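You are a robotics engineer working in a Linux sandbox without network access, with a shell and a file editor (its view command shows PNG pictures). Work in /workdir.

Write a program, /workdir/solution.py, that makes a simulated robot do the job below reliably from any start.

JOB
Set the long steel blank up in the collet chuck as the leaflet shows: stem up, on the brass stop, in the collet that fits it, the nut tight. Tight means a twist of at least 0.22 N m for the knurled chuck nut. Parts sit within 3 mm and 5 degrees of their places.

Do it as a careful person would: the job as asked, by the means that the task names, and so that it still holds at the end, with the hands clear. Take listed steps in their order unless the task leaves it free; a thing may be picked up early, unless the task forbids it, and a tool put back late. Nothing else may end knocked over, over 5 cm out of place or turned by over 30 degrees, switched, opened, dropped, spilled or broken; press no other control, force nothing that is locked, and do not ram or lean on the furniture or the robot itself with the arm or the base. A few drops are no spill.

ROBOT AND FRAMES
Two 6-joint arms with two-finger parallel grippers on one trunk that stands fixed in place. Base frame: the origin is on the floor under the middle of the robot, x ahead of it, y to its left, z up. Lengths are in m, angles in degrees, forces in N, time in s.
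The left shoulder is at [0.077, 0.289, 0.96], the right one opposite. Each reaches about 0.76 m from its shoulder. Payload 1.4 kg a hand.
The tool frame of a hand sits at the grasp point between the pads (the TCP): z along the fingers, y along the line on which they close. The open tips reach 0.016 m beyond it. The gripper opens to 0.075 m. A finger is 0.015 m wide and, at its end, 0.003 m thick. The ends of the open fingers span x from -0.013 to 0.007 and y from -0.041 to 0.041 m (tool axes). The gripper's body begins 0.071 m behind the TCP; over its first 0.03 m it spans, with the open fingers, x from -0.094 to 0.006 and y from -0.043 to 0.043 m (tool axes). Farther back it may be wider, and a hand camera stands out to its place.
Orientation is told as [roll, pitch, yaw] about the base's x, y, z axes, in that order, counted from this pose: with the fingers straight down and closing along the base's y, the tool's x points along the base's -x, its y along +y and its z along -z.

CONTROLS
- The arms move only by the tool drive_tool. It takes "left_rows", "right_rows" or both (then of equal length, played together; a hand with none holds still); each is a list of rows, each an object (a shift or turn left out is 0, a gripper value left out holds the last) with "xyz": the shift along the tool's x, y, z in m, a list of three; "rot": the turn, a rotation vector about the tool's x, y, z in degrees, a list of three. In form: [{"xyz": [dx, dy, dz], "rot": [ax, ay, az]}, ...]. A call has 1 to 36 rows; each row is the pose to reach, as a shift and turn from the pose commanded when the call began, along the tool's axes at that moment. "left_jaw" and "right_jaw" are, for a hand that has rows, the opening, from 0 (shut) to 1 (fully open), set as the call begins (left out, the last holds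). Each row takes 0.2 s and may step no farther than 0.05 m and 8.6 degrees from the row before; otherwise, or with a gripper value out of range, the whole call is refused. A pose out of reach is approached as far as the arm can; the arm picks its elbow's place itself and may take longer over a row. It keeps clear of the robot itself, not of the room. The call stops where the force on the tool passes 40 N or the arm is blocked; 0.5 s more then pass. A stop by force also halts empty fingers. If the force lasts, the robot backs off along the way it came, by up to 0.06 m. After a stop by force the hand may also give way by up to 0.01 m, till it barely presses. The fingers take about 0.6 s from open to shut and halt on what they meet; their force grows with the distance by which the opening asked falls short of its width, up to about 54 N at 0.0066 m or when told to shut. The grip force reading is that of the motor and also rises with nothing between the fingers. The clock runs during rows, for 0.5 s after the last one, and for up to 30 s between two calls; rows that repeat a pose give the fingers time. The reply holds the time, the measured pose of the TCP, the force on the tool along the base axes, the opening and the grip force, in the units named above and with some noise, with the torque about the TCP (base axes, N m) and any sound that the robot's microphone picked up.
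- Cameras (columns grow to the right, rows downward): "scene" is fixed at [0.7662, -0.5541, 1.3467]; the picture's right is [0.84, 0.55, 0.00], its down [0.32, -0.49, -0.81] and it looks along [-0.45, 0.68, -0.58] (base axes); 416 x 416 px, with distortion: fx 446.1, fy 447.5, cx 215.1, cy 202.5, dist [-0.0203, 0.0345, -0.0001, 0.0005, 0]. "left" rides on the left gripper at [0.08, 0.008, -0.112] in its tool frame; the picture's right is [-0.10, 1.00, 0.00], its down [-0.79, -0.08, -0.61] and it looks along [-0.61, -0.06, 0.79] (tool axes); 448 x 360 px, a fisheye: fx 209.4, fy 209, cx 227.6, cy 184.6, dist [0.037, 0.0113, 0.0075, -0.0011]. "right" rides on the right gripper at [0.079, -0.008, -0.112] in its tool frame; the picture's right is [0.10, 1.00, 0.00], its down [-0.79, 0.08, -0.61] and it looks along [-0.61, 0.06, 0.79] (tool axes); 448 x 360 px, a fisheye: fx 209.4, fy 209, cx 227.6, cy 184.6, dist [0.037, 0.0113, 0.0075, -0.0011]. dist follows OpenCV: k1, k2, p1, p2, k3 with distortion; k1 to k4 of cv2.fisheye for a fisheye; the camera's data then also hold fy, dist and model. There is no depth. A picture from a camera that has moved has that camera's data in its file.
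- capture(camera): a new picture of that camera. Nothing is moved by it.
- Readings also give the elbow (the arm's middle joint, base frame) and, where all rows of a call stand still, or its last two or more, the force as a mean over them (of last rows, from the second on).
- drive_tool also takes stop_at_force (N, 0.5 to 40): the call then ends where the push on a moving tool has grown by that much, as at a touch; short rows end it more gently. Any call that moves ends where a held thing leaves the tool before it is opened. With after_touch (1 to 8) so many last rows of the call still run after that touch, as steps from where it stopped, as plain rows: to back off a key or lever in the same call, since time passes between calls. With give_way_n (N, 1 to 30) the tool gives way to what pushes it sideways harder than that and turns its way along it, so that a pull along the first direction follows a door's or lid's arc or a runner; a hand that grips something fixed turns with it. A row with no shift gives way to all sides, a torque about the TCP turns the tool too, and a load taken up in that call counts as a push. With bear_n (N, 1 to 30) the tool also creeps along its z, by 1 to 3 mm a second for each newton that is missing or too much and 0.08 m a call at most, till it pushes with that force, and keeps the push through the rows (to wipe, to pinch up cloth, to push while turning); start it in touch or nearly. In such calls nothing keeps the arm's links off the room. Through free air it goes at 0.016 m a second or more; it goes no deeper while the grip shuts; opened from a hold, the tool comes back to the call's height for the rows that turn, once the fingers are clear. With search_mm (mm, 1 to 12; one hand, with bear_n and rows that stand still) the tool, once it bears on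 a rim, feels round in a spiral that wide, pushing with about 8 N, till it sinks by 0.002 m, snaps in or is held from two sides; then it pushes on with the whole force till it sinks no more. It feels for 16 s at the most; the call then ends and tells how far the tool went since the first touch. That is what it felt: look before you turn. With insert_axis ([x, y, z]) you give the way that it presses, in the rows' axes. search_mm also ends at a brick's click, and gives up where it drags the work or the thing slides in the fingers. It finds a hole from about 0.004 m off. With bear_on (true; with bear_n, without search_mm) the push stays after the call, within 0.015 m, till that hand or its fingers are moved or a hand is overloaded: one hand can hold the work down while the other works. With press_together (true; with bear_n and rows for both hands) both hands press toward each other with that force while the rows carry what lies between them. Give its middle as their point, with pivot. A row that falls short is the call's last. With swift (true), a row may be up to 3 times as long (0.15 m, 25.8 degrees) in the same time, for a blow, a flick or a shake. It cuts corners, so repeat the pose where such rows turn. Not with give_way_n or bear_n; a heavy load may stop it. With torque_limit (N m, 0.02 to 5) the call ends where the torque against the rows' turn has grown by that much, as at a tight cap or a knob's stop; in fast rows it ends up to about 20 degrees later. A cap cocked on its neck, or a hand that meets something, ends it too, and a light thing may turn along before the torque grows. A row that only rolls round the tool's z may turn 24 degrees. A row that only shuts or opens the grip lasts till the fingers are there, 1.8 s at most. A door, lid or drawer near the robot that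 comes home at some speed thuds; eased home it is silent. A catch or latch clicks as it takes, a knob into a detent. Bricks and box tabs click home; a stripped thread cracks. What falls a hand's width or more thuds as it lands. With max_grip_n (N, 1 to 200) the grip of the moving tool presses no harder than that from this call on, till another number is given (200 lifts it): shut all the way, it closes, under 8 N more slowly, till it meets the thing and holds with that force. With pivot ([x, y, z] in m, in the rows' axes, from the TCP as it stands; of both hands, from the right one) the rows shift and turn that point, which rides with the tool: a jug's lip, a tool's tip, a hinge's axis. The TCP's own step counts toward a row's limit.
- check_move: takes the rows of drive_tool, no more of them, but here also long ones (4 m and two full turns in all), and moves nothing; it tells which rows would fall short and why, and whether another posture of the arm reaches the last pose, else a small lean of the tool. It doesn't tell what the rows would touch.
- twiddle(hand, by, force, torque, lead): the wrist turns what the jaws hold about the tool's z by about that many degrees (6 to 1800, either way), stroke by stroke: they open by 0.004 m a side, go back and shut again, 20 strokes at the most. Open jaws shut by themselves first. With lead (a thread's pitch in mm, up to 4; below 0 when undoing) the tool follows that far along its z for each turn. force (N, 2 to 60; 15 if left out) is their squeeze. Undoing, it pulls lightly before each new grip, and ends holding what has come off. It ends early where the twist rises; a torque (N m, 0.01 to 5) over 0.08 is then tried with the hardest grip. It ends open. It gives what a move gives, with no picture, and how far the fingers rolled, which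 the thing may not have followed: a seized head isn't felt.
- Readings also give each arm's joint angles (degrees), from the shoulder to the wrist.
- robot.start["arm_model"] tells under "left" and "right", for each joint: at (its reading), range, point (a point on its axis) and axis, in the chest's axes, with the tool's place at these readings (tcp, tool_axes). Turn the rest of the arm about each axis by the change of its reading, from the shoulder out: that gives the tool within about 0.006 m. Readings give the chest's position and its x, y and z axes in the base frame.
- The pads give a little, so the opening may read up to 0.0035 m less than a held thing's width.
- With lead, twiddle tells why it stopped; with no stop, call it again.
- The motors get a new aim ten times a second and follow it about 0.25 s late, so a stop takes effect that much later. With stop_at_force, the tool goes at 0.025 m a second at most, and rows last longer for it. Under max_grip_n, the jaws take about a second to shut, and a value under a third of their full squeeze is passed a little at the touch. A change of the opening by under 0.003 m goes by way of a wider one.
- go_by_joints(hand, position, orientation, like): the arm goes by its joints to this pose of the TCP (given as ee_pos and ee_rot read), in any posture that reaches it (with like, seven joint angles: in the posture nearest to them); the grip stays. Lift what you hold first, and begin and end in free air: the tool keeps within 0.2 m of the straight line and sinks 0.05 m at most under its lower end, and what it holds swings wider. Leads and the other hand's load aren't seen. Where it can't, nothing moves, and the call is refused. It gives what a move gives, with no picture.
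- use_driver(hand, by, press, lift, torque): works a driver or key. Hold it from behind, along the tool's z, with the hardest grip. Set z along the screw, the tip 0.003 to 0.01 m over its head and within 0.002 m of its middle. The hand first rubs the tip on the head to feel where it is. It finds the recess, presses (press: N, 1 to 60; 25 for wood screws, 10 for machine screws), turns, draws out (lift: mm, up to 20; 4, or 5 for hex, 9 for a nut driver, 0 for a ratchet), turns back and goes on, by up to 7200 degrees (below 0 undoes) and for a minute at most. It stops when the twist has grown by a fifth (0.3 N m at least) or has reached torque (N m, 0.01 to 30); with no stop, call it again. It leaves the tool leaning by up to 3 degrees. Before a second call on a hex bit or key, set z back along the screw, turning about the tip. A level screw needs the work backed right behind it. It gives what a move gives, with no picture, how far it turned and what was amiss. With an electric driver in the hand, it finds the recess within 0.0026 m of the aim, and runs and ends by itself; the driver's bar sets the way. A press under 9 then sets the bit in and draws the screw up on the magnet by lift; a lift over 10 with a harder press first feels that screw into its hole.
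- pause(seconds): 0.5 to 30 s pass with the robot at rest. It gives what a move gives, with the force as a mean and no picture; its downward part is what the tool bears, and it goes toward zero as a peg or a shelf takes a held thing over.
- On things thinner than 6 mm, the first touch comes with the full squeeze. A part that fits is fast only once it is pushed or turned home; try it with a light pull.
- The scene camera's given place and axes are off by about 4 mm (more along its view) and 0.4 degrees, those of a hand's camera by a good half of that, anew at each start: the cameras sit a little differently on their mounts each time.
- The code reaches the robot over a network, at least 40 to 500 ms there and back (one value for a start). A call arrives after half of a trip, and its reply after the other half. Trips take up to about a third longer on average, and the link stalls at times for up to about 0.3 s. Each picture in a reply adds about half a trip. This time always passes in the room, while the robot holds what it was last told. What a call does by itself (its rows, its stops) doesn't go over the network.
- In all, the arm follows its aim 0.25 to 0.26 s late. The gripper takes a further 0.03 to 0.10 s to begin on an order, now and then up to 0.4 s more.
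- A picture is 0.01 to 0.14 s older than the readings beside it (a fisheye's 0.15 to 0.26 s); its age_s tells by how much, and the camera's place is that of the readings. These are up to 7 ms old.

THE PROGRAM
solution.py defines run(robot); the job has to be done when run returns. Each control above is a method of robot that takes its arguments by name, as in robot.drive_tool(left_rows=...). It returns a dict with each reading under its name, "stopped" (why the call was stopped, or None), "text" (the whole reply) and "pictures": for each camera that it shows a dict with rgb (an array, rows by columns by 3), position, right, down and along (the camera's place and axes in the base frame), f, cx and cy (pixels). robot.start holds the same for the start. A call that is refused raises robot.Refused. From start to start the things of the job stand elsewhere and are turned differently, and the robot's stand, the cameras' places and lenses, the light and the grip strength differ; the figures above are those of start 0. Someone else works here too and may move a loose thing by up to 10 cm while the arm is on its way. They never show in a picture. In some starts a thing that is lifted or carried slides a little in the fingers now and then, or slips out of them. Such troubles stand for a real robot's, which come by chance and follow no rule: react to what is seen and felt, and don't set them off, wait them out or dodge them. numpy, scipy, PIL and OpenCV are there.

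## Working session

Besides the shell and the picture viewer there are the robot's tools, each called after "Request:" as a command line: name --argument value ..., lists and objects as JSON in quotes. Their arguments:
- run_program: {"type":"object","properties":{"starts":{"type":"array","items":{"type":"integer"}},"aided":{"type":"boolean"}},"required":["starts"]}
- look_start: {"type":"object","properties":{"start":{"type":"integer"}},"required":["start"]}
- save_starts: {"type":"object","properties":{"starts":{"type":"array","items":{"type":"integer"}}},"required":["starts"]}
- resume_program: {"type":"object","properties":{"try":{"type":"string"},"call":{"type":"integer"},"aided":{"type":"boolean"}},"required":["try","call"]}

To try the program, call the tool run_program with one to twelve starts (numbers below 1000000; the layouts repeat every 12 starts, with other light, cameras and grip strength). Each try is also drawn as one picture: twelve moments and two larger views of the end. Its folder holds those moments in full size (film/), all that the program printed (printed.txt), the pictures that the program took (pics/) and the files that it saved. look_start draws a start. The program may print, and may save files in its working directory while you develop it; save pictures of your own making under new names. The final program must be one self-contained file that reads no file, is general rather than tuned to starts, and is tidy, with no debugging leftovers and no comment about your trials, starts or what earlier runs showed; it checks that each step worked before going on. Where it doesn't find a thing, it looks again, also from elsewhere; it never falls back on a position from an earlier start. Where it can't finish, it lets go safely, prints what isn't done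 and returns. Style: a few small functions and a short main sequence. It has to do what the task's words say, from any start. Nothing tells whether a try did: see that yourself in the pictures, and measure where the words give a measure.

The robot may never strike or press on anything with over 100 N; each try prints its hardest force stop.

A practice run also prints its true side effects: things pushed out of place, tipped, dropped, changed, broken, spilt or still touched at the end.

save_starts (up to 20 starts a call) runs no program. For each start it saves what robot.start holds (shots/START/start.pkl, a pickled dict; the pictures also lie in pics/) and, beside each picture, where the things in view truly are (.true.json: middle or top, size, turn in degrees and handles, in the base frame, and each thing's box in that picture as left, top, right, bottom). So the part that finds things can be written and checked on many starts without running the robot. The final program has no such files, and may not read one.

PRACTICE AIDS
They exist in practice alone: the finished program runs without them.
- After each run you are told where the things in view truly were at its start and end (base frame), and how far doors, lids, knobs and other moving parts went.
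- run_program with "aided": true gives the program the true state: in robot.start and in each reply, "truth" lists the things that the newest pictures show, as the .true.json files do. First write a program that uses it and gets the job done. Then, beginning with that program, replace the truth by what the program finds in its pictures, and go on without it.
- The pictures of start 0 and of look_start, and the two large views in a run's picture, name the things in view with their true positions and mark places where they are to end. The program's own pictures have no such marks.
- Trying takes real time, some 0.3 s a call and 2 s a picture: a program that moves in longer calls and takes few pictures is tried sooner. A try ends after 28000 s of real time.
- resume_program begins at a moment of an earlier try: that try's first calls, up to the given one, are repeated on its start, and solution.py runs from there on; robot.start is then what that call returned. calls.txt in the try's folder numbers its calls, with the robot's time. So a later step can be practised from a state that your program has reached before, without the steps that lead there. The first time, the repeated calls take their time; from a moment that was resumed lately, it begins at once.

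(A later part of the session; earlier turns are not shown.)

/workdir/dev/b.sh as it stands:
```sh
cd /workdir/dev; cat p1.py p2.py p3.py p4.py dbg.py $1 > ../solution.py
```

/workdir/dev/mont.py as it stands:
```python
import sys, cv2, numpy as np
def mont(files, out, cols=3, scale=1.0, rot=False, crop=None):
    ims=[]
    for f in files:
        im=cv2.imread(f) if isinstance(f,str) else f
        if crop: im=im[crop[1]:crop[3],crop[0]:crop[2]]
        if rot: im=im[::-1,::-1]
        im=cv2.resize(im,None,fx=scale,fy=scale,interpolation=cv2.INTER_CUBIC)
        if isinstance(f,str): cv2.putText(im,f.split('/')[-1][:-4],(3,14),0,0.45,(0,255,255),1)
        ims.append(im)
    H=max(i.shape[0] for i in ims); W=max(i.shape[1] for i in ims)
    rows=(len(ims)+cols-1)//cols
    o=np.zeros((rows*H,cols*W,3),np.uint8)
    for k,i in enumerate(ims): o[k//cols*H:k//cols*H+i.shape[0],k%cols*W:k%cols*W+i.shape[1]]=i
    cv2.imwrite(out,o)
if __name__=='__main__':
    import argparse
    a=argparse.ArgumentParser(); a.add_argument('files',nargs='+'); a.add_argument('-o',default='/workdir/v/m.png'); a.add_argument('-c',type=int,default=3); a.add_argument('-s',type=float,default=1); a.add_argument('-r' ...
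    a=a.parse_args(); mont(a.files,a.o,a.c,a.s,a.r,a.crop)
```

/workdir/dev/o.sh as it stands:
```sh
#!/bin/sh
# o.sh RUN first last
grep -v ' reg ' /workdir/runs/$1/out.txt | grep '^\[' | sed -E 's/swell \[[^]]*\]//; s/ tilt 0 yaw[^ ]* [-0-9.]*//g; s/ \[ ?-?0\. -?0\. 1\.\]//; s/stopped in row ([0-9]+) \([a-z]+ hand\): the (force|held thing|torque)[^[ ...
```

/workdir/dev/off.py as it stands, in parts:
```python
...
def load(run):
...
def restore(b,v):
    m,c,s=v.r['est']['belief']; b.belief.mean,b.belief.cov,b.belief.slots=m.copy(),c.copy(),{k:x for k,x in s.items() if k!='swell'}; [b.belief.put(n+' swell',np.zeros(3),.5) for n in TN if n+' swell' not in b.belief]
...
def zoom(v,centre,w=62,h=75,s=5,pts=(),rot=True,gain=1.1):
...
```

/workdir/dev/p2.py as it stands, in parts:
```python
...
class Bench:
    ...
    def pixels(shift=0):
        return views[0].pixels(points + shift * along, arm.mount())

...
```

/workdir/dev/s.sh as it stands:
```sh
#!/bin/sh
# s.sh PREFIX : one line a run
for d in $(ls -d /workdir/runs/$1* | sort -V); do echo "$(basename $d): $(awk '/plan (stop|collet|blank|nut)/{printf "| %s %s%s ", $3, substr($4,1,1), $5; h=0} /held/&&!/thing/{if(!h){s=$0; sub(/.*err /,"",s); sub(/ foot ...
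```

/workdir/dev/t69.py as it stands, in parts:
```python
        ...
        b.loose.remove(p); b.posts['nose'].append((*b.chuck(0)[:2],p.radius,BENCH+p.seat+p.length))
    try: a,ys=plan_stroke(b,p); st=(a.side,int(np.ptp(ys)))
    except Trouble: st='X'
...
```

Request:
run_program --starts '[11,4]' --aided true

```text
start 11: the program ran to its end; ended at 460 s after 263 calls; force stops 0; side effects: none; picture: runs/038_start11/film.png
truly, at the start (base frame, m): depth stop middle [0.487, 0.136, 0.735], turned -63.0 degrees; red-ringed collet middle [0.561, 0.156, 0.738], turned -172.0 degrees; long steel blank middle [0.654, -0.087, 0.772], turned -84.0 degrees; knurled chuck nut middle [0.604, 0.038, 0.733], turned -17.0 degrees; yellow-ringed collet middle [0.478, 0.237, 0.748], turned -90.0 degrees; round nozzle middle [0.475, -0.187, 0.746], turned -90.0 degrees; two-way branch middle [0.475, -0.259, 0.752], turned -90.0 degrees; collet board middle [0.54, 0.237, 0.729], turned -90.0 degrees; coolant valve fitting middle [0.56, -0.187, 0.759], turned -90.0 degrees; hose board middle [0.52, -0.223, 0.73], turned -90.0 degrees; blue-ringed collet middle [0.602, 0.237, 0.748], turned -90.0 degrees; chuck parts board middle [0.588, -0.094, 0.732], turned -84.0 degrees; short hose piece middle [0.565, -0.259, 0.751], turned -90.0 degrees
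truly, at the end (base frame, m): long steel blank middle [0.486, 0.077, 0.812], turned -64.0 degrees; knurled chuck nut middle [0.486, 0.077, 0.797], turned -29.0 degrees; two-way branch middle [0.475, -0.259, 0.752], turned -90.0 degrees; yellow-ringed collet middle [0.478, 0.237, 0.748], turned -90.0 degrees; round nozzle middle [0.475, -0.187, 0.746], turned -90.0 degrees
The nut went down by 4.6 mm and bore 0.43 N m.

start 4: the program ran to its end; ended at 469 s after 280 calls; force stops 0; side effects: none; picture: runs/038_start4/film.png
truly, at the start (base frame, m): depth stop middle [0.571, 0.103, 0.735], turned 8.0 degrees; red-ringed collet middle [0.568, 0.183, 0.738], turned 120.0 degrees; long steel blank middle [0.624, -0.027, 0.772], turned -106.0 degrees; knurled chuck nut middle [0.433, 0.183, 0.738], turned 116.0 degrees; round nozzle middle [0.475, -0.137, 0.746], turned -90.0 degrees; two-way branch middle [0.475, -0.209, 0.752], turned -90.0 degrees; hose board middle [0.52, -0.173, 0.73], turned -90.0 degrees; coolant valve fitting middle [0.56, -0.137, 0.759], turned -90.0 degrees; chuck parts board middle [0.561, -0.009, 0.732], turned -106.0 degrees; short hose piece middle [0.565, -0.209, 0.751], turned -90.0 degrees; yellow-ringed collet middle [0.478, 0.287, 0.748], turned -90.0 degrees
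truly, at the end (base frame, m): long steel blank middle [0.486, 0.127, 0.812], turned -113.0 degrees; knurled chuck nut middle [0.486, 0.127, 0.796], turned 50.0 degrees; yellow-ringed collet middle [0.478, 0.287, 0.748], turned -90.0 degrees; two-way branch middle [0.475, -0.209, 0.752], turned -90.0 degrees
The nut went down by 5.1 mm and bore 0.48 N m.
```

```bash
cd /workdir/dev; sh b.sh; for r in 038_start11 038_start4 037_start107 037_start110; do grep -h "\] stroke" ../runs/$r/out.txt | cut -c1-150; done; sed -i 's/a,ys=plan_stroke(b,p); st=(a.side,int(np.ptp(ys)))/a,g,ys=plan_stroke(b,p); st=(a.side,round(np.arccos(-g[2,2])\/DEG),ys)/' t69.py; python3 t69.py .486,-.023,-90 .486,.027,-90 .486,.077,-90 .536,.027,-90 .57,-.115,-135
```

```text
[200] stroke plan left 5.014979948761042 [ 0.19 0.17 -0.97] 144
[209] stroke 144 69.8 0.0406 [] [-0.05 0.18 0.09] [-3.4 1.5 -0.2]
[215] stroke 144 69.5 0.0407 [] [0.15 0.32 0.07] [1.3 0. 0.6]
[221] stroke 144 68.8 0.0412 [] [-0.07 -0.19 0.1 ] [-6.5 3.7 0.6]
[227] stroke 143 68.1 0.0415 [] [0.11 0.3 0.06] [-1.1 0.1 -0.8]
[233] stroke 144 67.7 0.0413 [] [-0.01 -0.16 0.06] [-6.3 2.6 -0.1]
[239] stroke 143 67.1 0.0406 [] [0.07 0.6 0.08] [ 1.7 -0.1 2. ]
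[245] stroke 144 66.4 0.0406 [] [0. 0.06 0.06] [-3.4 2.5 0.6]
[255] stroke 98 65.5 0.0412 [0.17 0.42 0.43 0.38] [-0.21 0.25 0.38] [2.5 0.3 2. ]
[210] stroke plan left 5.043043917307638 [ 0.15 0.21 -0.97] 144
[219] stroke 144 69.2 0.041 [] [-0.03 -0.24 0.07] [-7.1 2. 0. ]
[225] stroke 144 68.7 0.0416 [] [0.05 0.35 0.05] [ 1.8 -0.9 -0.5]
[231] stroke 144 68.2 0.0414 [] [-0.06 0.01 0.06] [-2.5 1.5 3.2]
[237] stroke 144 67.9 0.0404 [] [0.09 0.61 0.08] [ 8.5 -3.5 0.3]
[243] stroke 144 66.9 0.0404 [] [0. 0.03 0.08] [-2.8 1.3 0.2]
[249] stroke 144 66.4 0.041 [] [0.04 0.33 0.05] [-2.9 -0.5 0.2]
[255] stroke 144 65.5 0.0412 [] [0.11 0.53 0.1 ] [ 8.1 -2.5 0.6]
[261] stroke 143 65.0 0.0407 [] [-0.02 0.41 0.23] [-2.1 0.4 -0.3]
[272] stroke 26 64.2 0.0411 [0.17 0.3 0.34 0.37 0.48] [ 0.06 -0.03 0.48] [-4.6 1.4 0. ]
[209] stroke plan left 2.1854312991557485 [384 240]
[218] stroke 144 70.0 0.0414 [] [0.05 0.29 0.05] [ 5.4 -2. 0.1]
[224] stroke 143 69.7 0.0416 [] [-0.05 0.02 0.05] [ 5.3 -3. 0.5]
[230] stroke 143 69.2 0.0403 [] [0.36 0.8 0.09] [ 8.9 -5.4 -0.3]
[236] stroke 143 68.8 0.0408 [] [0.37 0.34 0.05] [ 8.1 -4.8 0. ]
[242] stroke 143 68.3 0.041 [] [-0.2 -0.17 0.01] [-0.9 2.1 1.4]
[248] stroke 143 67.7 0.0414 [] [0.11 0.34 0.04] [ 5.1 -2.7 3. ]
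[254] stroke 143 67.1 0.0411 [] [0.25 0.36 0.1 ] [ 7.6 -4.1 -1. ]
[260] stroke 142 66.6 0.0407 [] [-0.21 -0.07 0.22] [ 3.2 -1.8 1.4]
[271] stroke 17 66.0 0.0411 [0.12 0.27 0.35 0.34 0.41] [0.04 0.15 0.41] [-3.9 2. 0.8]
[209] stroke plan left 1.9670050217544188 [390 246]
[218] stroke 143 70.0 0.0409 [] [-0.22 -0.31 0.04] [ 1.7 -1.4 1.3]
[224] stroke 143 69.6 0.0413 [] [ 0.05 -0.31 0.08] [ 2.3 -3.1 -0.1]
[230] stroke 143 68.8 0.041 [] [0.18 0.29 0.06] [ 5.9 -5. 0.1]
[236] stroke 143 68.6 0.0403 [] [0.23 0.31 0.07] [ 4.3 -4.7 0.8]
[242] stroke 143 68.0 0.041 [] [0.06 0.03 0.04] [ 4.4 -5.3 0.3]
[248] stroke 143 67.6 0.0413 [] [-0.27 -0.38 0.03] [-2.7 1.5 0. ]
[254] stroke 143 67.0 0.041 [] [-0.15 -0.18 0.05] [ 1.6 -2.6 3.7]
[260] stroke 142 66.5 0.0404 [] [-0.19 -0.35 0.17] [-1.2 -0.1 -0.4]
[271] stroke 27 66.0 0.0411 [0.25 0.28 0.34 0.37 0.41] [0.21 0.05 0.41] [-2.5 2. 0.9]
.486,-.023,-90 dist [0.53, 0.51] [7, 7] [0.0, 0.0] ['l40:3', 'r20:1', 'r20:1', 'r35:2'] ('right', 15, 138)
.486,.027,-90 dist [0.51, 0.54] [7, 7] [0.0, 0.0] ['l35:2', 'r25:2', 'r20:2', 'r40:3'] ('left', 15, 138)
.486,.077,-90 dist [0.48, 0.57] [7, 7] [0.0, inf] ['l30:2', 'r30:2', 'r30:2', 'r45:3'] ('left', 0, 66)
.536,.027,-90 dist [0.55, 0.58] [7, 7] [0.6, inf] ['l45:3', 'r35:2', 'r35:2', 'r50:6'] ('left', 30, 108)
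.57,-.115,-135 dist [0.66, 0.54] [7, 7] [inf, 0.0] ['r45:4', 'r25:2', 'r25:2', 'r25:2'] ('right', 30, 126)
```

Request:
run_program --starts '[1115,2116,3117,4118,5119,6120,7121,8122,9123,10124,11125,12126]'

```text
start 1115: the program ran to its end; ended at 470 s after 283 calls; force stops 0; side effects: none; picture: runs/039_start1115/film.png
truly, at the start (base frame, m): depth stop middle [0.487, 0.136, 0.735], turned -63.0 degrees; red-ringed collet middle [0.561, 0.156, 0.738], turned -172.0 degrees; long steel blank middle [0.654, -0.087, 0.772], turned -84.0 degrees; knurled chuck nut middle [0.604, 0.038, 0.733], turned -17.0 degrees; round nozzle middle [0.475, -0.187, 0.746], turned -90.0 degrees; yellow-ringed collet middle [0.478, 0.237, 0.748], turned -90.0 degrees; two-way branch middle [0.475, -0.259, 0.752], turned -90.0 degrees; coolant valve fitting middle [0.56, -0.187, 0.759], turned -90.0 degrees; hose board middle [0.52, -0.223, 0.73], turned -90.0 degrees; collet board middle [0.54, 0.237, 0.729], turned -90.0 degrees; chuck parts board middle [0.588, -0.094, 0.732], turned -84.0 degrees; short hose piece middle [0.565, -0.259, 0.751], turned -90.0 degrees; blue-ringed collet middle [0.602, 0.237, 0.748], turned -90.0 degrees
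truly, at the end (base frame, m): long steel blank middle [0.486, 0.077, 0.812], turned -71.0 degrees; knurled chuck nut middle [0.486, 0.077, 0.796], turned 124.0 degrees; two-way branch middle [0.475, -0.259, 0.752], turned -90.0 degrees; yellow-ringed collet middle [0.478, 0.237, 0.748], turned -90.0 degrees; round nozzle middle [0.475, -0.187, 0.746], turned -90.0 degrees
The nut went down by 4.8 mm and bore 0.42 N m.

start 2116: the program ran to its end; ended at 570 s after 320 calls; force stops 0; side effects: none; picture: runs/039_start2116/film.png
truly, at the start (base frame, m): depth stop middle [0.571, 0.103, 0.735], turned 8.0 degrees; red-ringed collet middle [0.568, 0.183, 0.738], turned 120.0 degrees; long steel blank middle [0.624, -0.027, 0.772], turned -106.0 degrees; knurled chuck nut middle [0.433, 0.183, 0.738], turned 116.0 degrees; yellow-ringed collet middle [0.478, 0.287, 0.748], turned -90.0 degrees; round nozzle middle [0.475, -0.137, 0.746], turned -90.0 degrees; collet board middle [0.54, 0.287, 0.729], turned -90.0 degrees; two-way branch middle [0.475, -0.209, 0.752], turned -90.0 degrees; blue-ringed collet middle [0.602, 0.287, 0.748], turned -90.0 degrees; coolant valve fitting middle [0.56, -0.137, 0.759], turned -90.0 degrees; hose board middle [0.52, -0.173, 0.73], turned -90.0 degrees; chuck parts board middle [0.561, -0.009, 0.732], turned -106.0 degrees; short hose piece middle [0.565, -0.209, 0.751], turned -90.0 degrees; collet chuck leaflet middle [0.764, 0.122, 0.867], turned -87.0 degrees
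truly, at the end (base frame, m): long steel blank middle [0.486, 0.127, 0.812], turned -95.0 degrees; knurled chuck nut middle [0.486, 0.127, 0.796], turned 54.0 degrees; yellow-ringed collet middle [0.478, 0.287, 0.748], turned -90.0 degrees; two-way branch middle [0.475, -0.209, 0.752], turned -90.0 degrees
the nut slipped out of the fingers
The nut went down by 4.7 mm and bore 0.47 N m.

start 3117: the program ran to its end; ended at 542 s after 256 calls; force stops 0; side effects: none; picture: runs/039_start3117/film.png
truly, at the start (base frame, m): depth stop middle [0.494, 0.047, 0.735], turned -75.0 degrees; red-ringed collet middle [0.395, 0.13, 0.738], turned 58.0 degrees; long steel blank middle [0.587, 0.038, 0.772], turned -43.0 degrees; knurled chuck nut middle [0.685, -0.032, 0.733], turned 93.0 degrees; yellow-ringed collet middle [0.277, 0.117, 0.748], turned -45.0 degrees; blue-ringed collet middle [0.364, 0.204, 0.748], turned -45.0 degrees; collet board middle [0.32, 0.16, 0.729], turned -45.0 degrees; collet chuck leaflet middle [0.598, 0.213, 0.867], turned -44.0 degrees; round nozzle middle [0.574, -0.185, 0.746], turned -45.0 degrees; chuck parts board middle [0.542, -0.01, 0.732], turned -43.0 degrees; coolant valve fitting middle [0.634, -0.125, 0.759], turned -45.0 degrees; two-way branch middle [0.625, -0.236, 0.752], turned -45.0 degrees; hose board middle [0.631, -0.179, 0.73], turned -45.0 degrees; short hose piece middle [0.689, -0.173, 0.751], turned -45.0 degrees
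truly, at the end (base frame, m): red-ringed collet middle [0.395, 0.009, 0.788], turned -12.0 degrees; long steel blank middle [0.395, 0.009, 0.812], turned -53.0 degrees; knurled chuck nut middle [0.395, 0.009, 0.797], turned 100.0 degrees; blue-ringed collet middle [0.364, 0.204, 0.748], turned -45.0 degrees; yellow-ringed collet middle [0.277, 0.117, 0.748], turned -45.0 degrees; collet board middle [0.32, 0.16, 0.729], turned -45.0 degrees
The nut went down by 4.9 mm and bore 0.61 N m.

start 4118: the program ran to its end; ended at 416 s after 205 calls; force stops 0; side effects: none; picture: runs/039_start4118/film.png
truly, at the start (base frame, m): depth stop middle [0.395, -0.088, 0.735], turned -100.0 degrees; red-ringed collet middle [0.499, -0.007, 0.738], turned -52.0 degrees; long steel blank middle [0.622, 0.001, 0.772], turned -41.0 degrees; knurled chuck nut middle [0.488, 0.143, 0.733], turned -172.0 degrees; yellow-ringed collet middle [0.277, 0.117, 0.748], turned -45.0 degrees; blue-ringed collet middle [0.364, 0.204, 0.748], turned -45.0 degrees; collet board middle [0.32, 0.16, 0.729], turned -45.0 degrees; collet chuck leaflet middle [0.606, 0.218, 0.867], turned -46.0 degrees; round nozzle middle [0.574, -0.185, 0.746], turned -45.0 degrees; chuck parts board middle [0.578, -0.049, 0.732], turned -41.0 degrees; coolant valve fitting middle [0.634, -0.125, 0.759], turned -45.0 degrees; two-way branch middle [0.625, -0.236, 0.752], turned -45.0 degrees; hose board middle [0.631, -0.179, 0.73], turned -45.0 degrees; short hose piece middle [0.689, -0.173, 0.751], turned -45.0 degrees
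truly, at the end (base frame, m): red-ringed collet middle [0.395, 0.009, 0.788], turned -40.0 degrees; long steel blank middle [0.656, 0.024, 0.738], turned -59.0 degrees; knurled chuck nut middle [0.488, 0.143, 0.733], turned -172.0 degrees; blue-ringed collet middle [0.364, 0.204, 0.748], turned -45.0 degrees; yellow-ringed collet middle [0.277, 0.117, 0.748], turned -45.0 degrees; collet board middle [0.32, 0.16, 0.729], turned -45.0 degrees
the stop is not where it was
the blank slipped out of the fingers
Stopped, since the blank is out of reach. Not done: the blank is not on the chuck, the nut is not on the chuck, the nut is not tight.

start 5119: the program ran to its end; ended at 518 s after 280 calls; force stops 0; side effects: none; picture: runs/039_start5119/film.png
truly, at the start (base frame, m): depth stop middle [0.373, -0.068, 0.735], turned -21.0 degrees; red-ringed collet middle [0.425, 0.209, 0.738], turned -24.0 degrees; long steel blank middle [0.599, -0.009, 0.772], turned -50.0 degrees; knurled chuck nut middle [0.473, 0.155, 0.733], turned -70.0 degrees; blue-ringed collet middle [0.364, 0.204, 0.748], turned -45.0 degrees; yellow-ringed collet middle [0.277, 0.117, 0.748], turned -45.0 degrees; collet board middle [0.32, 0.16, 0.729], turned -45.0 degrees; collet chuck leaflet middle [0.609, 0.198, 0.867], turned -46.0 degrees; chuck parts board middle [0.548, -0.052, 0.732], turned -50.0 degrees; round nozzle middle [0.574, -0.185, 0.746], turned -45.0 degrees; coolant valve fitting middle [0.634, -0.125, 0.759], turned -45.0 degrees
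truly, at the end (base frame, m): long steel blank middle [0.395, 0.009, 0.812], turned -40.0 degrees; knurled chuck nut middle [0.395, 0.009, 0.797], turned -85.0 degrees; blue-ringed collet middle [0.364, 0.204, 0.748], turned -45.0 degrees; collet board middle [0.32, 0.16, 0.729], turned -45.0 degrees; yellow-ringed collet middle [0.277, 0.117, 0.748], turned -45.0 degrees
the collet is not where it was
The nut went down by 3.9 mm and bore 0.60 N m.

start 6120: the program ran to its end; ended at 490 s after 279 calls; force stops 0; side effects: none; picture: runs/039_start6120/film.png
truly, at the start (base frame, m): depth stop middle [0.583, -0.093, 0.735], turned 144.0 degrees; red-ringed collet middle [0.455, 0.123, 0.738], turned -141.0 degrees; long steel blank middle [0.579, -0.004, 0.772], turned -38.0 degrees; knurled chuck nut middle [0.489, 0.046, 0.733], turned 11.0 degrees; yellow-ringed collet middle [0.277, 0.117, 0.748], turned -45.0 degrees; blue-ringed collet middle [0.364, 0.204, 0.748], turned -45.0 degrees; collet board middle [0.32, 0.16, 0.729], turned -45.0 degrees; chuck parts board middle [0.538, -0.055, 0.732], turned -38.0 degrees; round nozzle middle [0.574, -0.185, 0.746], turned -45.0 degrees; collet chuck leaflet middle [0.606, 0.169, 0.867], turned -42.0 degrees; coolant valve fitting middle [0.634, -0.125, 0.759], turned -45.0 degrees; two-way branch middle [0.625, -0.236, 0.752], turned -45.0 degrees; hose board middle [0.631, -0.179, 0.73], turned -45.0 degrees; short hose piece middle [0.689, -0.173, 0.751], turned -45.0 degrees
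truly, at the end (base frame, m): long steel blank middle [0.396, 0.009, 0.812], turned -26.0 degrees; knurled chuck nut middle [0.395, 0.009, 0.796], turned -115.0 degrees; blue-ringed collet middle [0.364, 0.204, 0.748], turned -45.0 degrees; yellow-ringed collet middle [0.277, 0.117, 0.748], turned -45.0 degrees; collet board middle [0.32, 0.16, 0.729], turned -45.0 degrees
The nut went down by 4.6 mm and bore 0.40 N m.

start 7121: the program ran to its end; ended at 503 s after 257 calls; force stops 0; side effects: none; picture: runs/039_start7121/film.png
truly, at the start (base frame, m): depth stop middle [0.447, -0.056, 0.735], turned -14.0 degrees; red-ringed collet middle [0.407, 0.113, 0.738], turned -1.0 degrees; long steel blank middle [0.575, -0.02, 0.772], turned -40.0 degrees; knurled chuck nut middle [0.469, 0.085, 0.733], turned 123.0 degrees; yellow-ringed collet middle [0.276, 0.117, 0.748], turned -45.0 degrees; blue-ringed collet middle [0.364, 0.204, 0.748], turned -45.0 degrees; collet board middle [0.32, 0.161, 0.729], turned -45.0 degrees; chuck parts board middle [0.532, -0.07, 0.732], turned -40.0 degrees; round nozzle middle [0.574, -0.185, 0.746], turned -45.0 degrees; collet chuck leaflet middle [0.623, 0.191, 0.867], turned -45.0 degrees; coolant valve fitting middle [0.634, -0.125, 0.759], turned -45.0 degrees; two-way branch middle [0.625, -0.236, 0.752], turned -45.0 degrees; hose board middle [0.631, -0.179, 0.73], turned -45.0 degrees; short hose piece middle [0.689, -0.173, 0.751], turned -45.0 degrees
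truly, at the end (base frame, m): long steel blank middle [0.396, 0.01, 0.812], turned -31.0 degrees; knurled chuck nut middle [0.395, 0.009, 0.797], turned 120.0 degrees; blue-ringed collet middle [0.364, 0.204, 0.748], turned -45.0 degrees; collet board middle [0.32, 0.161, 0.729], turned -45.0 degrees; yellow-ringed collet middle [0.276, 0.117, 0.748], turned -45.0 degrees
The nut went down by 4.0 mm and bore 0.53 N m.

start 8122: the program ran to its end; ended at 468 s after 272 calls; force stops 0; side effects: none; picture: runs/039_start8122/film.png
truly, at the start (base frame, m): depth stop middle [0.43, 0.167, 0.735], turned -132.0 degrees; red-ringed collet middle [0.479, 0.205, 0.738], turned -130.0 degrees; long steel blank middle [0.563, 0.055, 0.772], turned -25.0 degrees; knurled chuck nut middle [0.679, -0.024, 0.733], turned -113.0 degrees; blue-ringed collet middle [0.364, 0.204, 0.748], turned -45.0 degrees; yellow-ringed collet middle [0.277, 0.117, 0.748], turned -45.0 degrees; collet board middle [0.32, 0.16, 0.729], turned -45.0 degrees; collet chuck leaflet middle [0.601, 0.215, 0.867], turned -45.0 degrees; chuck parts board middle [0.535, -0.004, 0.732], turned -25.0 degrees; round nozzle middle [0.574, -0.185, 0.746], turned -45.0 degrees
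truly, at the end (base frame, m): red-ringed collet middle [0.395, 0.009, 0.788], turned -146.0 degrees; long steel blank middle [0.395, 0.009, 0.812], turned -42.0 degrees; knurled chuck nut middle [0.395, 0.009, 0.796], turned -166.0 degrees; blue-ringed collet middle [0.364, 0.204, 0.748], turned -45.0 degrees; yellow-ringed collet middle [0.277, 0.117, 0.748], turned -45.0 degrees; collet board middle [0.32, 0.16, 0.729], turned -45.0 degrees
The nut went down by 5.5 mm and bore 0.42 N m.

start 9123: the program ran to its end; ended at 485 s after 284 calls; force stops 0; side effects: none; picture: runs/039_start9123/film.png
truly, at the start (base frame, m): depth stop middle [0.69, -0.039, 0.735], turned 109.0 degrees; red-ringed collet middle [0.408, 0.145, 0.738], turned -157.0 degrees; long steel blank middle [0.593, -0.019, 0.772], turned -45.0 degrees; knurled chuck nut middle [0.503, 0.086, 0.733], turned 49.0 degrees; yellow-ringed collet middle [0.277, 0.117, 0.748], turned -45.0 degrees; blue-ringed collet middle [0.364, 0.204, 0.748], turned -45.0 degrees; collet board middle [0.32, 0.16, 0.729], turned -45.0 degrees; collet chuck leaflet middle [0.608, 0.178, 0.867], turned -47.0 degrees; chuck parts board middle [0.547, -0.066, 0.732], turned -45.0 degrees; round nozzle middle [0.574, -0.185, 0.746], turned -45.0 degrees; coolant valve fitting middle [0.634, -0.125, 0.759], turned -45.0 degrees; two-way branch middle [0.625, -0.236, 0.752], turned -45.0 degrees; hose board middle [0.631, -0.179, 0.73], turned -45.0 degrees
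truly, at the end (base frame, m): long steel blank middle [0.395, 0.009, 0.812], turned -63.0 degrees; knurled chuck nut middle [0.395, 0.009, 0.796], turned -18.0 degrees; blue-ringed collet middle [0.364, 0.204, 0.748], turned -45.0 degrees; collet board middle [0.32, 0.16, 0.729], turned -45.0 degrees; yellow-ringed collet middle [0.277, 0.117, 0.748], turned -45.0 degrees
The nut went down by 5.1 mm and bore 0.45 N m.

start 10124: the program ran to its end; ended at 500 s after 281 calls; force stops 0; side effects: none; picture: runs/039_start10124/film.png
truly, at the start (base frame, m): depth stop middle [0.338, 0.073, 0.735], turned 33.0 degrees; red-ringed collet middle [0.634, 0.027, 0.738], turned -115.0 degrees; long steel blank middle [0.563, -0.018, 0.772], turned -48.0 degrees; knurled chuck nut middle [0.506, 0.132, 0.733], turned 42.0 degrees; blue-ringed collet middle [0.364, 0.204, 0.748], turned -45.0 degrees; yellow-ringed collet middle [0.277, 0.117, 0.748], turned -45.0 degrees; collet board middle [0.32, 0.16, 0.729], turned -45.0 degrees; collet chuck leaflet middle [0.601, 0.215, 0.867], turned -45.0 degrees; chuck parts board middle [0.514, -0.062, 0.732], turned -48.0 degrees; round nozzle middle [0.574, -0.185, 0.746], turned -45.0 degrees; coolant valve fitting middle [0.634, -0.125, 0.759], turned -45.0 degrees; two-way branch middle [0.625, -0.236, 0.752], turned -45.0 degrees; hose board middle [0.631, -0.179, 0.73], turned -45.0 degrees; short hose piece middle [0.689, -0.173, 0.751], turned -45.0 degrees
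truly, at the end (base frame, m): long steel blank middle [0.395, 0.009, 0.812], turned -37.0 degrees; knurled chuck nut middle [0.395, 0.009, 0.797], turned 37.0 degrees; blue-ringed collet middle [0.364, 0.204, 0.748], turned -45.0 degrees; collet board middle [0.32, 0.16, 0.729], turned -45.0 degrees; yellow-ringed collet middle [0.277, 0.117, 0.748], turned -45.0 degrees
The nut went down by 4.3 mm and bore 0.62 N m.

start 11125: the program ran to its end; ended at 470 s after 253 calls; force stops 0; side effects: none; picture: runs/039_start11125/film.png
truly, at the start (base frame, m): depth stop middle [0.46, 0.155, 0.735], turned 83.0 degrees; red-ringed collet middle [0.499, 0.024, 0.738], turned 103.0 degrees; long steel blank middle [0.602, -0.036, 0.772], turned -47.0 degrees; knurled chuck nut middle [0.577, 0.071, 0.733], turned -178.0 degrees; yellow-ringed collet middle [0.277, 0.117, 0.748], turned -45.0 degrees; blue-ringed collet middle [0.364, 0.204, 0.748], turned -45.0 degrees; collet board middle [0.32, 0.16, 0.729], turned -45.0 degrees; collet chuck leaflet middle [0.601, 0.215, 0.867], turned -45.0 degrees; chuck parts board middle [0.554, -0.081, 0.732], turned -47.0 degrees; round nozzle middle [0.574, -0.185, 0.746], turned -45.0 degrees; coolant valve fitting middle [0.634, -0.125, 0.759], turned -45.0 degrees; two-way branch middle [0.625, -0.236, 0.752], turned -45.0 degrees; hose board middle [0.631, -0.179, 0.73], turned -45.0 degrees
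truly, at the end (base frame, m): long steel blank middle [0.396, 0.009, 0.812], turned -27.0 degrees; knurled chuck nut middle [0.395, 0.009, 0.797], turned 148.0 degrees; blue-ringed collet middle [0.364, 0.204, 0.748], turned -45.0 degrees; yellow-ringed collet middle [0.277, 0.117, 0.748], turned -45.0 degrees; collet board middle [0.32, 0.16, 0.729], turned -45.0 degrees
The nut went down by 3.9 mm and bore 0.57 N m.

start 12126: the program ran to its end; ended at 471 s after 262 calls; force stops 0; side effects: none; picture: runs/039_start12126/film.png
truly, at the start (base frame, m): depth stop middle [0.423, 0.444, 0.735], turned 109.0 degrees; red-ringed collet middle [0.427, 0.238, 0.738], turned -17.0 degrees; long steel blank middle [0.573, 0.371, 0.772], turned -38.0 degrees; knurled chuck nut middle [0.266, 0.356, 0.733], turned -51.0 degrees; yellow-ringed collet middle [0.241, 0.435, 0.748], turned -45.0 degrees; collet board middle [0.285, 0.479, 0.729], turned -45.0 degrees; blue-ringed collet middle [0.329, 0.522, 0.748], turned -45.0 degrees; chuck parts board middle [0.533, 0.318, 0.732], turned -38.0 degrees; round nozzle middle [0.539, 0.133, 0.746], turned -45.0 degrees; collet chuck leaflet middle [0.565, 0.533, 0.867], turned -45.0 degrees; two-way branch middle [0.59, 0.082, 0.752], turned -45.0 degrees; coolant valve fitting middle [0.599, 0.193, 0.759], turned -45.0 degrees; hose board middle [0.596, 0.139, 0.73], turned -45.0 degrees
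truly, at the end (base frame, m): long steel blank middle [0.36, 0.327, 0.812], turned 45.0 degrees; knurled chuck nut middle [0.36, 0.327, 0.796], turned -42.0 degrees; yellow-ringed collet middle [0.241, 0.435, 0.748], turned -45.0 degrees; collet board middle [0.285, 0.479, 0.729], turned -45.0 degrees; blue-ringed collet middle [0.329, 0.522, 0.748], turned -45.0 degrees; collet chuck leaflet middle [0.565, 0.533, 0.867], turned -45.0 degrees; chuck parts board middle [0.533, 0.318, 0.732], turned -38.0 degrees
The nut went down by 5.4 mm and bore 0.40 N m.
```

```bash
cd /workdir/dev; sh s.sh 039; sh o.sh 039_start4118 150 220 | grep -v ' per \| conform\| fit \|miss\|spot\|fit_views' | head -40; cat tv.py fv.py
```

```text
039_start1115: | stop l5 | collet l10 | blank r40 | nut l30 
039_start2116: | stop l20 | collet l15 | blank r40 ![154] BLOCK[154] | nut l10 ![190] LOST[191] | nut l5 
039_start3117: | stop l5 | collet l0 | blank l30 | nut r50 
039_start4118: | stop r5 LOST[66] | stop r0 SLID[104] | collet r15 | blank r40 ![174] LOST[175] 
039_start5119: | stop l0 | collet l0 LOST[73] | collet l0 | blank r35 | nut l0 
039_start6120: | stop r30 | collet l5 | blank r30 | nut l10 
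039_start7121: | stop r0 | collet l0 | blank r25 | nut l0 
039_start8122: | stop l0 | collet l-25 | blank l20 | nut r50 ![197] BLOCK[197] 
039_start9123: | stop r50 | collet l0 SLID[125] | blank l35 | nut l0 
039_start10124: | stop r0 | collet l40 | blank r25 SLID[155] | nut l0 
039_start11125: | stop l5 | collet l15 | blank r35 | nut l30 
039_start12126: | stop l0 | collet l0 | blank l0 SLID[113] SLID[119] ![126] BLOCK[126] | nut l0 
[153] insert False [ 0.73 -0.08 69.65] [1. 1.7 0. ]
[155] truth None None None None
[158] seated? collet 1.0
[158] plan blank right 40 [2.67 0. ] [27.64 67.83 49.21 21.62 3.01 0.39] roll 0 spare 18 
[172] width 10.7
[174] ! drive_tool STOP(8 held thing) 
[175] LOST the blank slipped out of the fingers
[175] truth None None None None
[187] locate blank 0.29 [618.5 -5.9 899.7] None
[202] locate blank 0.45 [721.3 45.5 772.2] [0.11 0.16 0.98] None
[202] locate nut 0.94 [495.5 137.2 734.4] None
[205] cpu 76.398807019
# tv.py half cols  RUN:part:first:last ... : zooms at the true place of a part
from off import *
h,cols=int(sys.argv[1]),int(sys.argv[2]); tiles=[]
def true_place(b,L,i,name):
    T=truth(L,i); c=T['collet board']; ch=placed(pose(c['centre'],c['yaw']*DEG*Z),[0.160,-0.054,0])
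    return np.array(T[TN[name]]['centre'])-np.r_[ch[:2],BENCH]+b.chuck(0)
for a in sys.argv[3:]:
    run,name,lo,hi=a.split(':'); b,V,L=load(run)
    for v in V:
        if int(lo)<=v.i<=int(hi) and 'est' in v.r:
            restore(b,v); c=v.pixels(true_place(b,L,int(hi),name),v.r['est']['hand']@v.r['est']['mount'])
            t=zoom(v,np.clip(c,0,440),h,h,min(8,950/h/cols),gain=1.2); cv2.putText(t,f"{run[9:]}:{v.i}",(2,14),0,.5,(0,255,255)); tiles.append(t)
mont(tiles,'/workdir/v/m.png',cols,1)
# fv.py cols RUN:first:last ... : whole views
from off import *
tiles=[]
for a in sys.argv[2:]:
    run,lo,hi=a.split(':'); b,V,L=load(run)
    for v in V:
        if int(lo)<=v.i<=int(hi):
            t=np.ascontiguousarray(bgr(v.rgb)[::-1,::-1]); t=cv2.resize(t,(448,360)); cv2.putText(t,f"{run[9:]}:{v.i}",(2,14),0,.5,(0,255,255)); tiles.append(t)
mont(tiles,'/workdir/v/m.png',int(sys.argv[1]),1)
```

```bash
cd /workdir/dev; sh o.sh 039_start4118 176 220 | grep 'spot blank\|fit_views blank' | head -40; cat > pv.py <<'E'
# pv.py half cols RUN:x,y,z:first:last ... : zooms at a place
from off import *
h,cols=int(sys.argv[1]),int(sys.argv[2]); tiles=[]
for a in sys.argv[3:]:
    run,P,lo,hi=a.split(':'); b,V,L=load(run); P=np.array(P.split(','),float)/1000
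    for v in V:
        if int(lo)<=v.i<=int(hi) and 'est' in v.r:
            restore(b,v); c=v.pixels(P,v.r['est']['hand']@v.r['est']['mount'])
            t=zoom(v,np.clip(c,0,440),h,h,min(8,620/h/cols),gain=1.2); cv2.putText(t,f"{run[9:]}:{v.i}",(2,14),0,.5,(0,255,255)); tiles.append(t)
mont(tiles,'/workdir/v/m.png',cols,1)
E
python3 pv.py 50 4 039_start4118:665,20,738:176:202
```

```text
[187] spot blank 0.84 [491.1 301.5 772.5]
[187] spot blank 0.75 [516.6 -48.7 772.5]
[187] spot blank 0.71 [403.8 -33.1 762.5]
[187] spot blank 0.64 [711.1 45.5 762.5]
[187] spot blank 0.63 [398.8 188.9 736. ] [ 0.71 -0.71 0. ]
[187] spot blank 0.58 [391.6 148.1 736. ] [-0.5 -0.87 0. ]
[187] fit_views blank [0. 0.54 0. 0.42] True
[187] fit_views blank [0. 0. 0. 0.] True
[187] fit_views blank [0. 0. 0. 0.] True
[187] fit_views blank [0. 0.42 0. 0.43] False
[187] fit_views blank [0. 0. 0.47 0.46] False
[187] fit_views blank [0. 0. 0. 0.57] True
[187] fit_views blank [0. 0. 0. 0.86] True
[187] fit_views blank [0. 0. 0. 0.4] True
[187] fit_views blank [0. 0. 0. 0.] True
[187] fit_views blank [0.54 0. 0. 0. ] True
[202] spot blank 0.88 [488.8 217.8 762.5]
[202] spot blank 0.85 [442.8 61.8 772.5]
[202] spot blank 0.84 [724.8 50.8 772.5]
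[202] spot blank 0.84 [ 786.8 -260.2 762.5]
[202] spot blank 0.69 [343.3 149.2 726. ] [-0.5 0.87 0. ]
[202] spot blank 0.66 [663. 20.8 736. ] [-0.26 0.97 0. ]
[202] fit_views blank [0. 0. 0. 0.] True
[202] fit_views blank [0. 0. 0. 0.] True
[202] fit_views blank [0.55 0.57 0.65 0.52] False
[202] fit_views blank [0.55 0.66 0.53 0.5 ] False
[202] fit_views blank [0. 0. 0.46 0. ] True
[202] fit_views blank [0. 0. 0. 0.] True
[202] fit_views blank [0.8 0. 0.57 0. ] False
[202] fit_views blank [0.83 0.43 0.54 0. ] False
[202] fit_views blank [0. 0. 0. 0.49] True
[202] fit_views blank [0 0 0 0] True
[202] fit_views blank [0. 0. 0. 0.47] True
[202] fit_views blank [0 0 0 0] True
[202] fit_views blank [0. 0. 0. 0.] True
[202] fit_views blank [0. 0. 0. 0.] True
[202] fit_views blank [0.55 0.57 0.65 0.57] False
[202] fit_views blank [0.5 0.63 0.71 0.52] False
```

View /workdir/v/m.png

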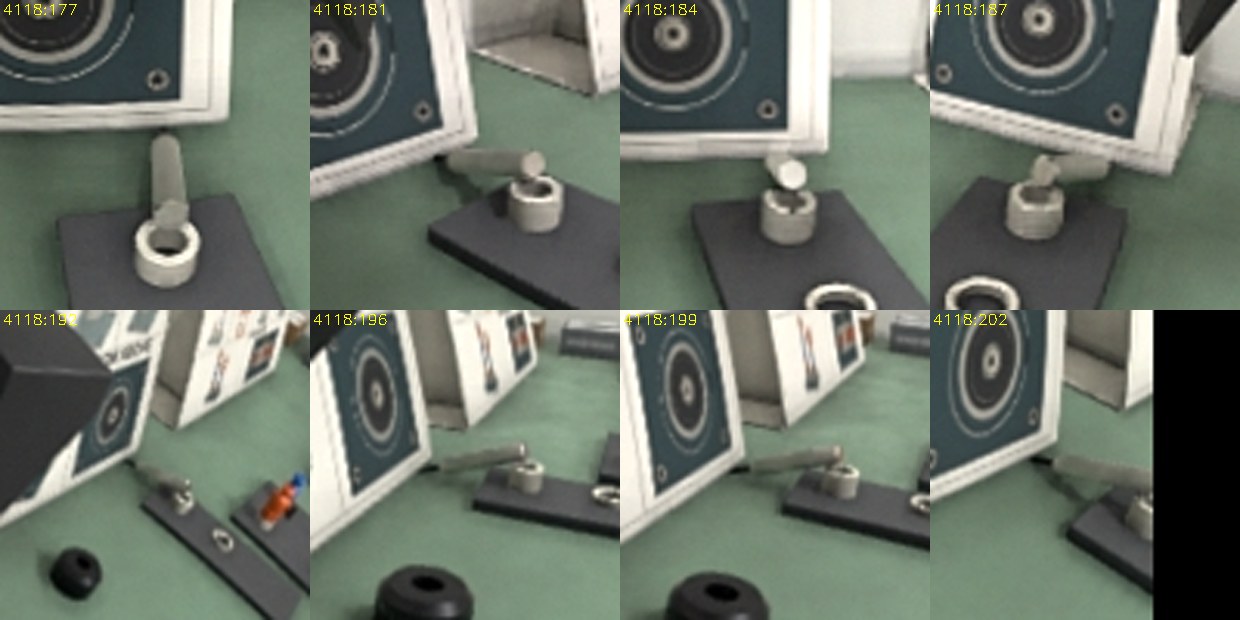

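```bash
cd /workdir/runs; for d in $(ls -d 029_start52 035_start37 030* 031* 034* | sort -V); do a=$(grep -h "DROP blank" $d/out.txt | head -1 | sed 's/.*blank//'); t=$(grep -h "locate blank" $d/out.txt | tail -n +2 | grep -v "tilt 0 " | head -1 | sed 's/.*blank://'); s=$(grep -h "Stopped\|CRASH\|FAIL" $d/printed.txt | cut -c1-50); echo "$d $a -> $t $s"; done; for r in 029_start52 036_start91 039_start4118; do grep -h "held thing" $r/out.txt | cut -c1-100; done; sh ../dev/o.sh 036_start91 140 160 | grep 'locate blank'
```

```text
029_start52  -> [629. 46. 730.] tilt 100 yaw 130.0 Stopped, since the blank is out of reach. Not done
030_start52  [489.28 124.89 846.54] -> [632. 66. 726.] tilt 90 yaw -70.0 FAIL the blank could not be brought to the chuck
030_start56  [502.55 -8.4 857.13] ->  
030_start57  [531.74 17.33 857.97] -> [ 588. -116. 726.] tilt 90 yaw 127.0 FAIL the blank is out of reach
030_start58  [497.5 34.37 856.01] -> [479. 83. 726.] tilt 90 yaw 44.0 
030_start59  [620.42 -52.25 849.73] -> [660. -35. 732.] tilt 104 yaw 57.0 FAIL the blank could not be brought to the chuck
030_start60  [564.32 -13.29 856.19] -> [448. -18. 726.] tilt 90 yaw -45.0 FAIL the blank could not be brought to the chuck
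030_start61  [570.36 -29.55 853.5 ] ->  
030_start62  [591.33 6.94 858.08] ->  
030_start63  [551.21 -18.73 860.16] -> [479. 9. 726.] tilt 90 yaw -55.0 
030_start66  [492.2 363.38 860.74] -> [459. 408. 726.] tilt 90 yaw 56.0 
031_start52  [508.73 110.79 852.07] -> [568. 106. 726.] tilt 90 yaw -39.0 
031_start57  [532.03 15.27 858.6 ] -> [510. 70. 726.] tilt 90 yaw -179.0 FAIL the blank was not found
031_start59  [609.62 -54.4 850.78] ->  
031_start60  [566.08 -14.35 856.92] -> [463. -53. 731.] tilt 102 yaw 24.0 
031_start64  [590.28 12.48 850.5 ] ->  
031_start65  [552.53 -28.44 854.07] -> [465. -12. 726.] tilt 90 yaw -60.0 
031_start67  [548.24 11.09 859.54] -> [503. 68. 726.] tilt 90 yaw -138.0 
031_start68  [556.44 -28.9 813.12] -> [610. 20. 730.] tilt 100 yaw -70.0 
034_start83  ->  FAIL the collet was not found
FAIL the blank is out of reach
FAIL the arm was stopped on its way (out of reach)
034_start84  [550.71 -13.45 855.86] ->  
034_start85  [590.49 -50.92 851.97] -> [434. -36. 726.] tilt 90 yaw 132.0 FAIL the nut could not be brought to the chuck
034_start86  [601.2 -2.58 855.9 ] ->  
034_start87  [524.39 -22.96 863.8 ] -> [469. 47. 726.] tilt 90 yaw -135.0 FAIL the stop is out of reach
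034_start88  [569.39 45.06 849. ] -> [594. 64. 726.] tilt 90 yaw -15.0 FAIL the nut was not found
034_start89  [563.81 -33.77 811.78] -> [624. 12. 730.] tilt 101 yaw -66.0 
034_start90  [511.54 363.66 855. ] ->  
035_start37  -> [480. -67. 726.] tilt 90 yaw -59.0 
[83] ! drive_tool stopped in row 7 (left hand): the held thing left the tool; the commanded pose is 
[120] ! drive_tool stopped in row 5 (left hand): the held thing left the tool; the commanded pose is
[214] ! drive_tool stopped in row 8 (right hand): the held thing left the tool; the commanded pose i
[139] ! drive_tool stopped in row 5 (right hand): the held thing left the tool; the commanded pose i
[174] ! drive_tool stopped in row 8 (right hand): the held thing left the tool; the commanded pose i
[152] locate blank 0.46 [596.8 -9.6 794.4] None
```

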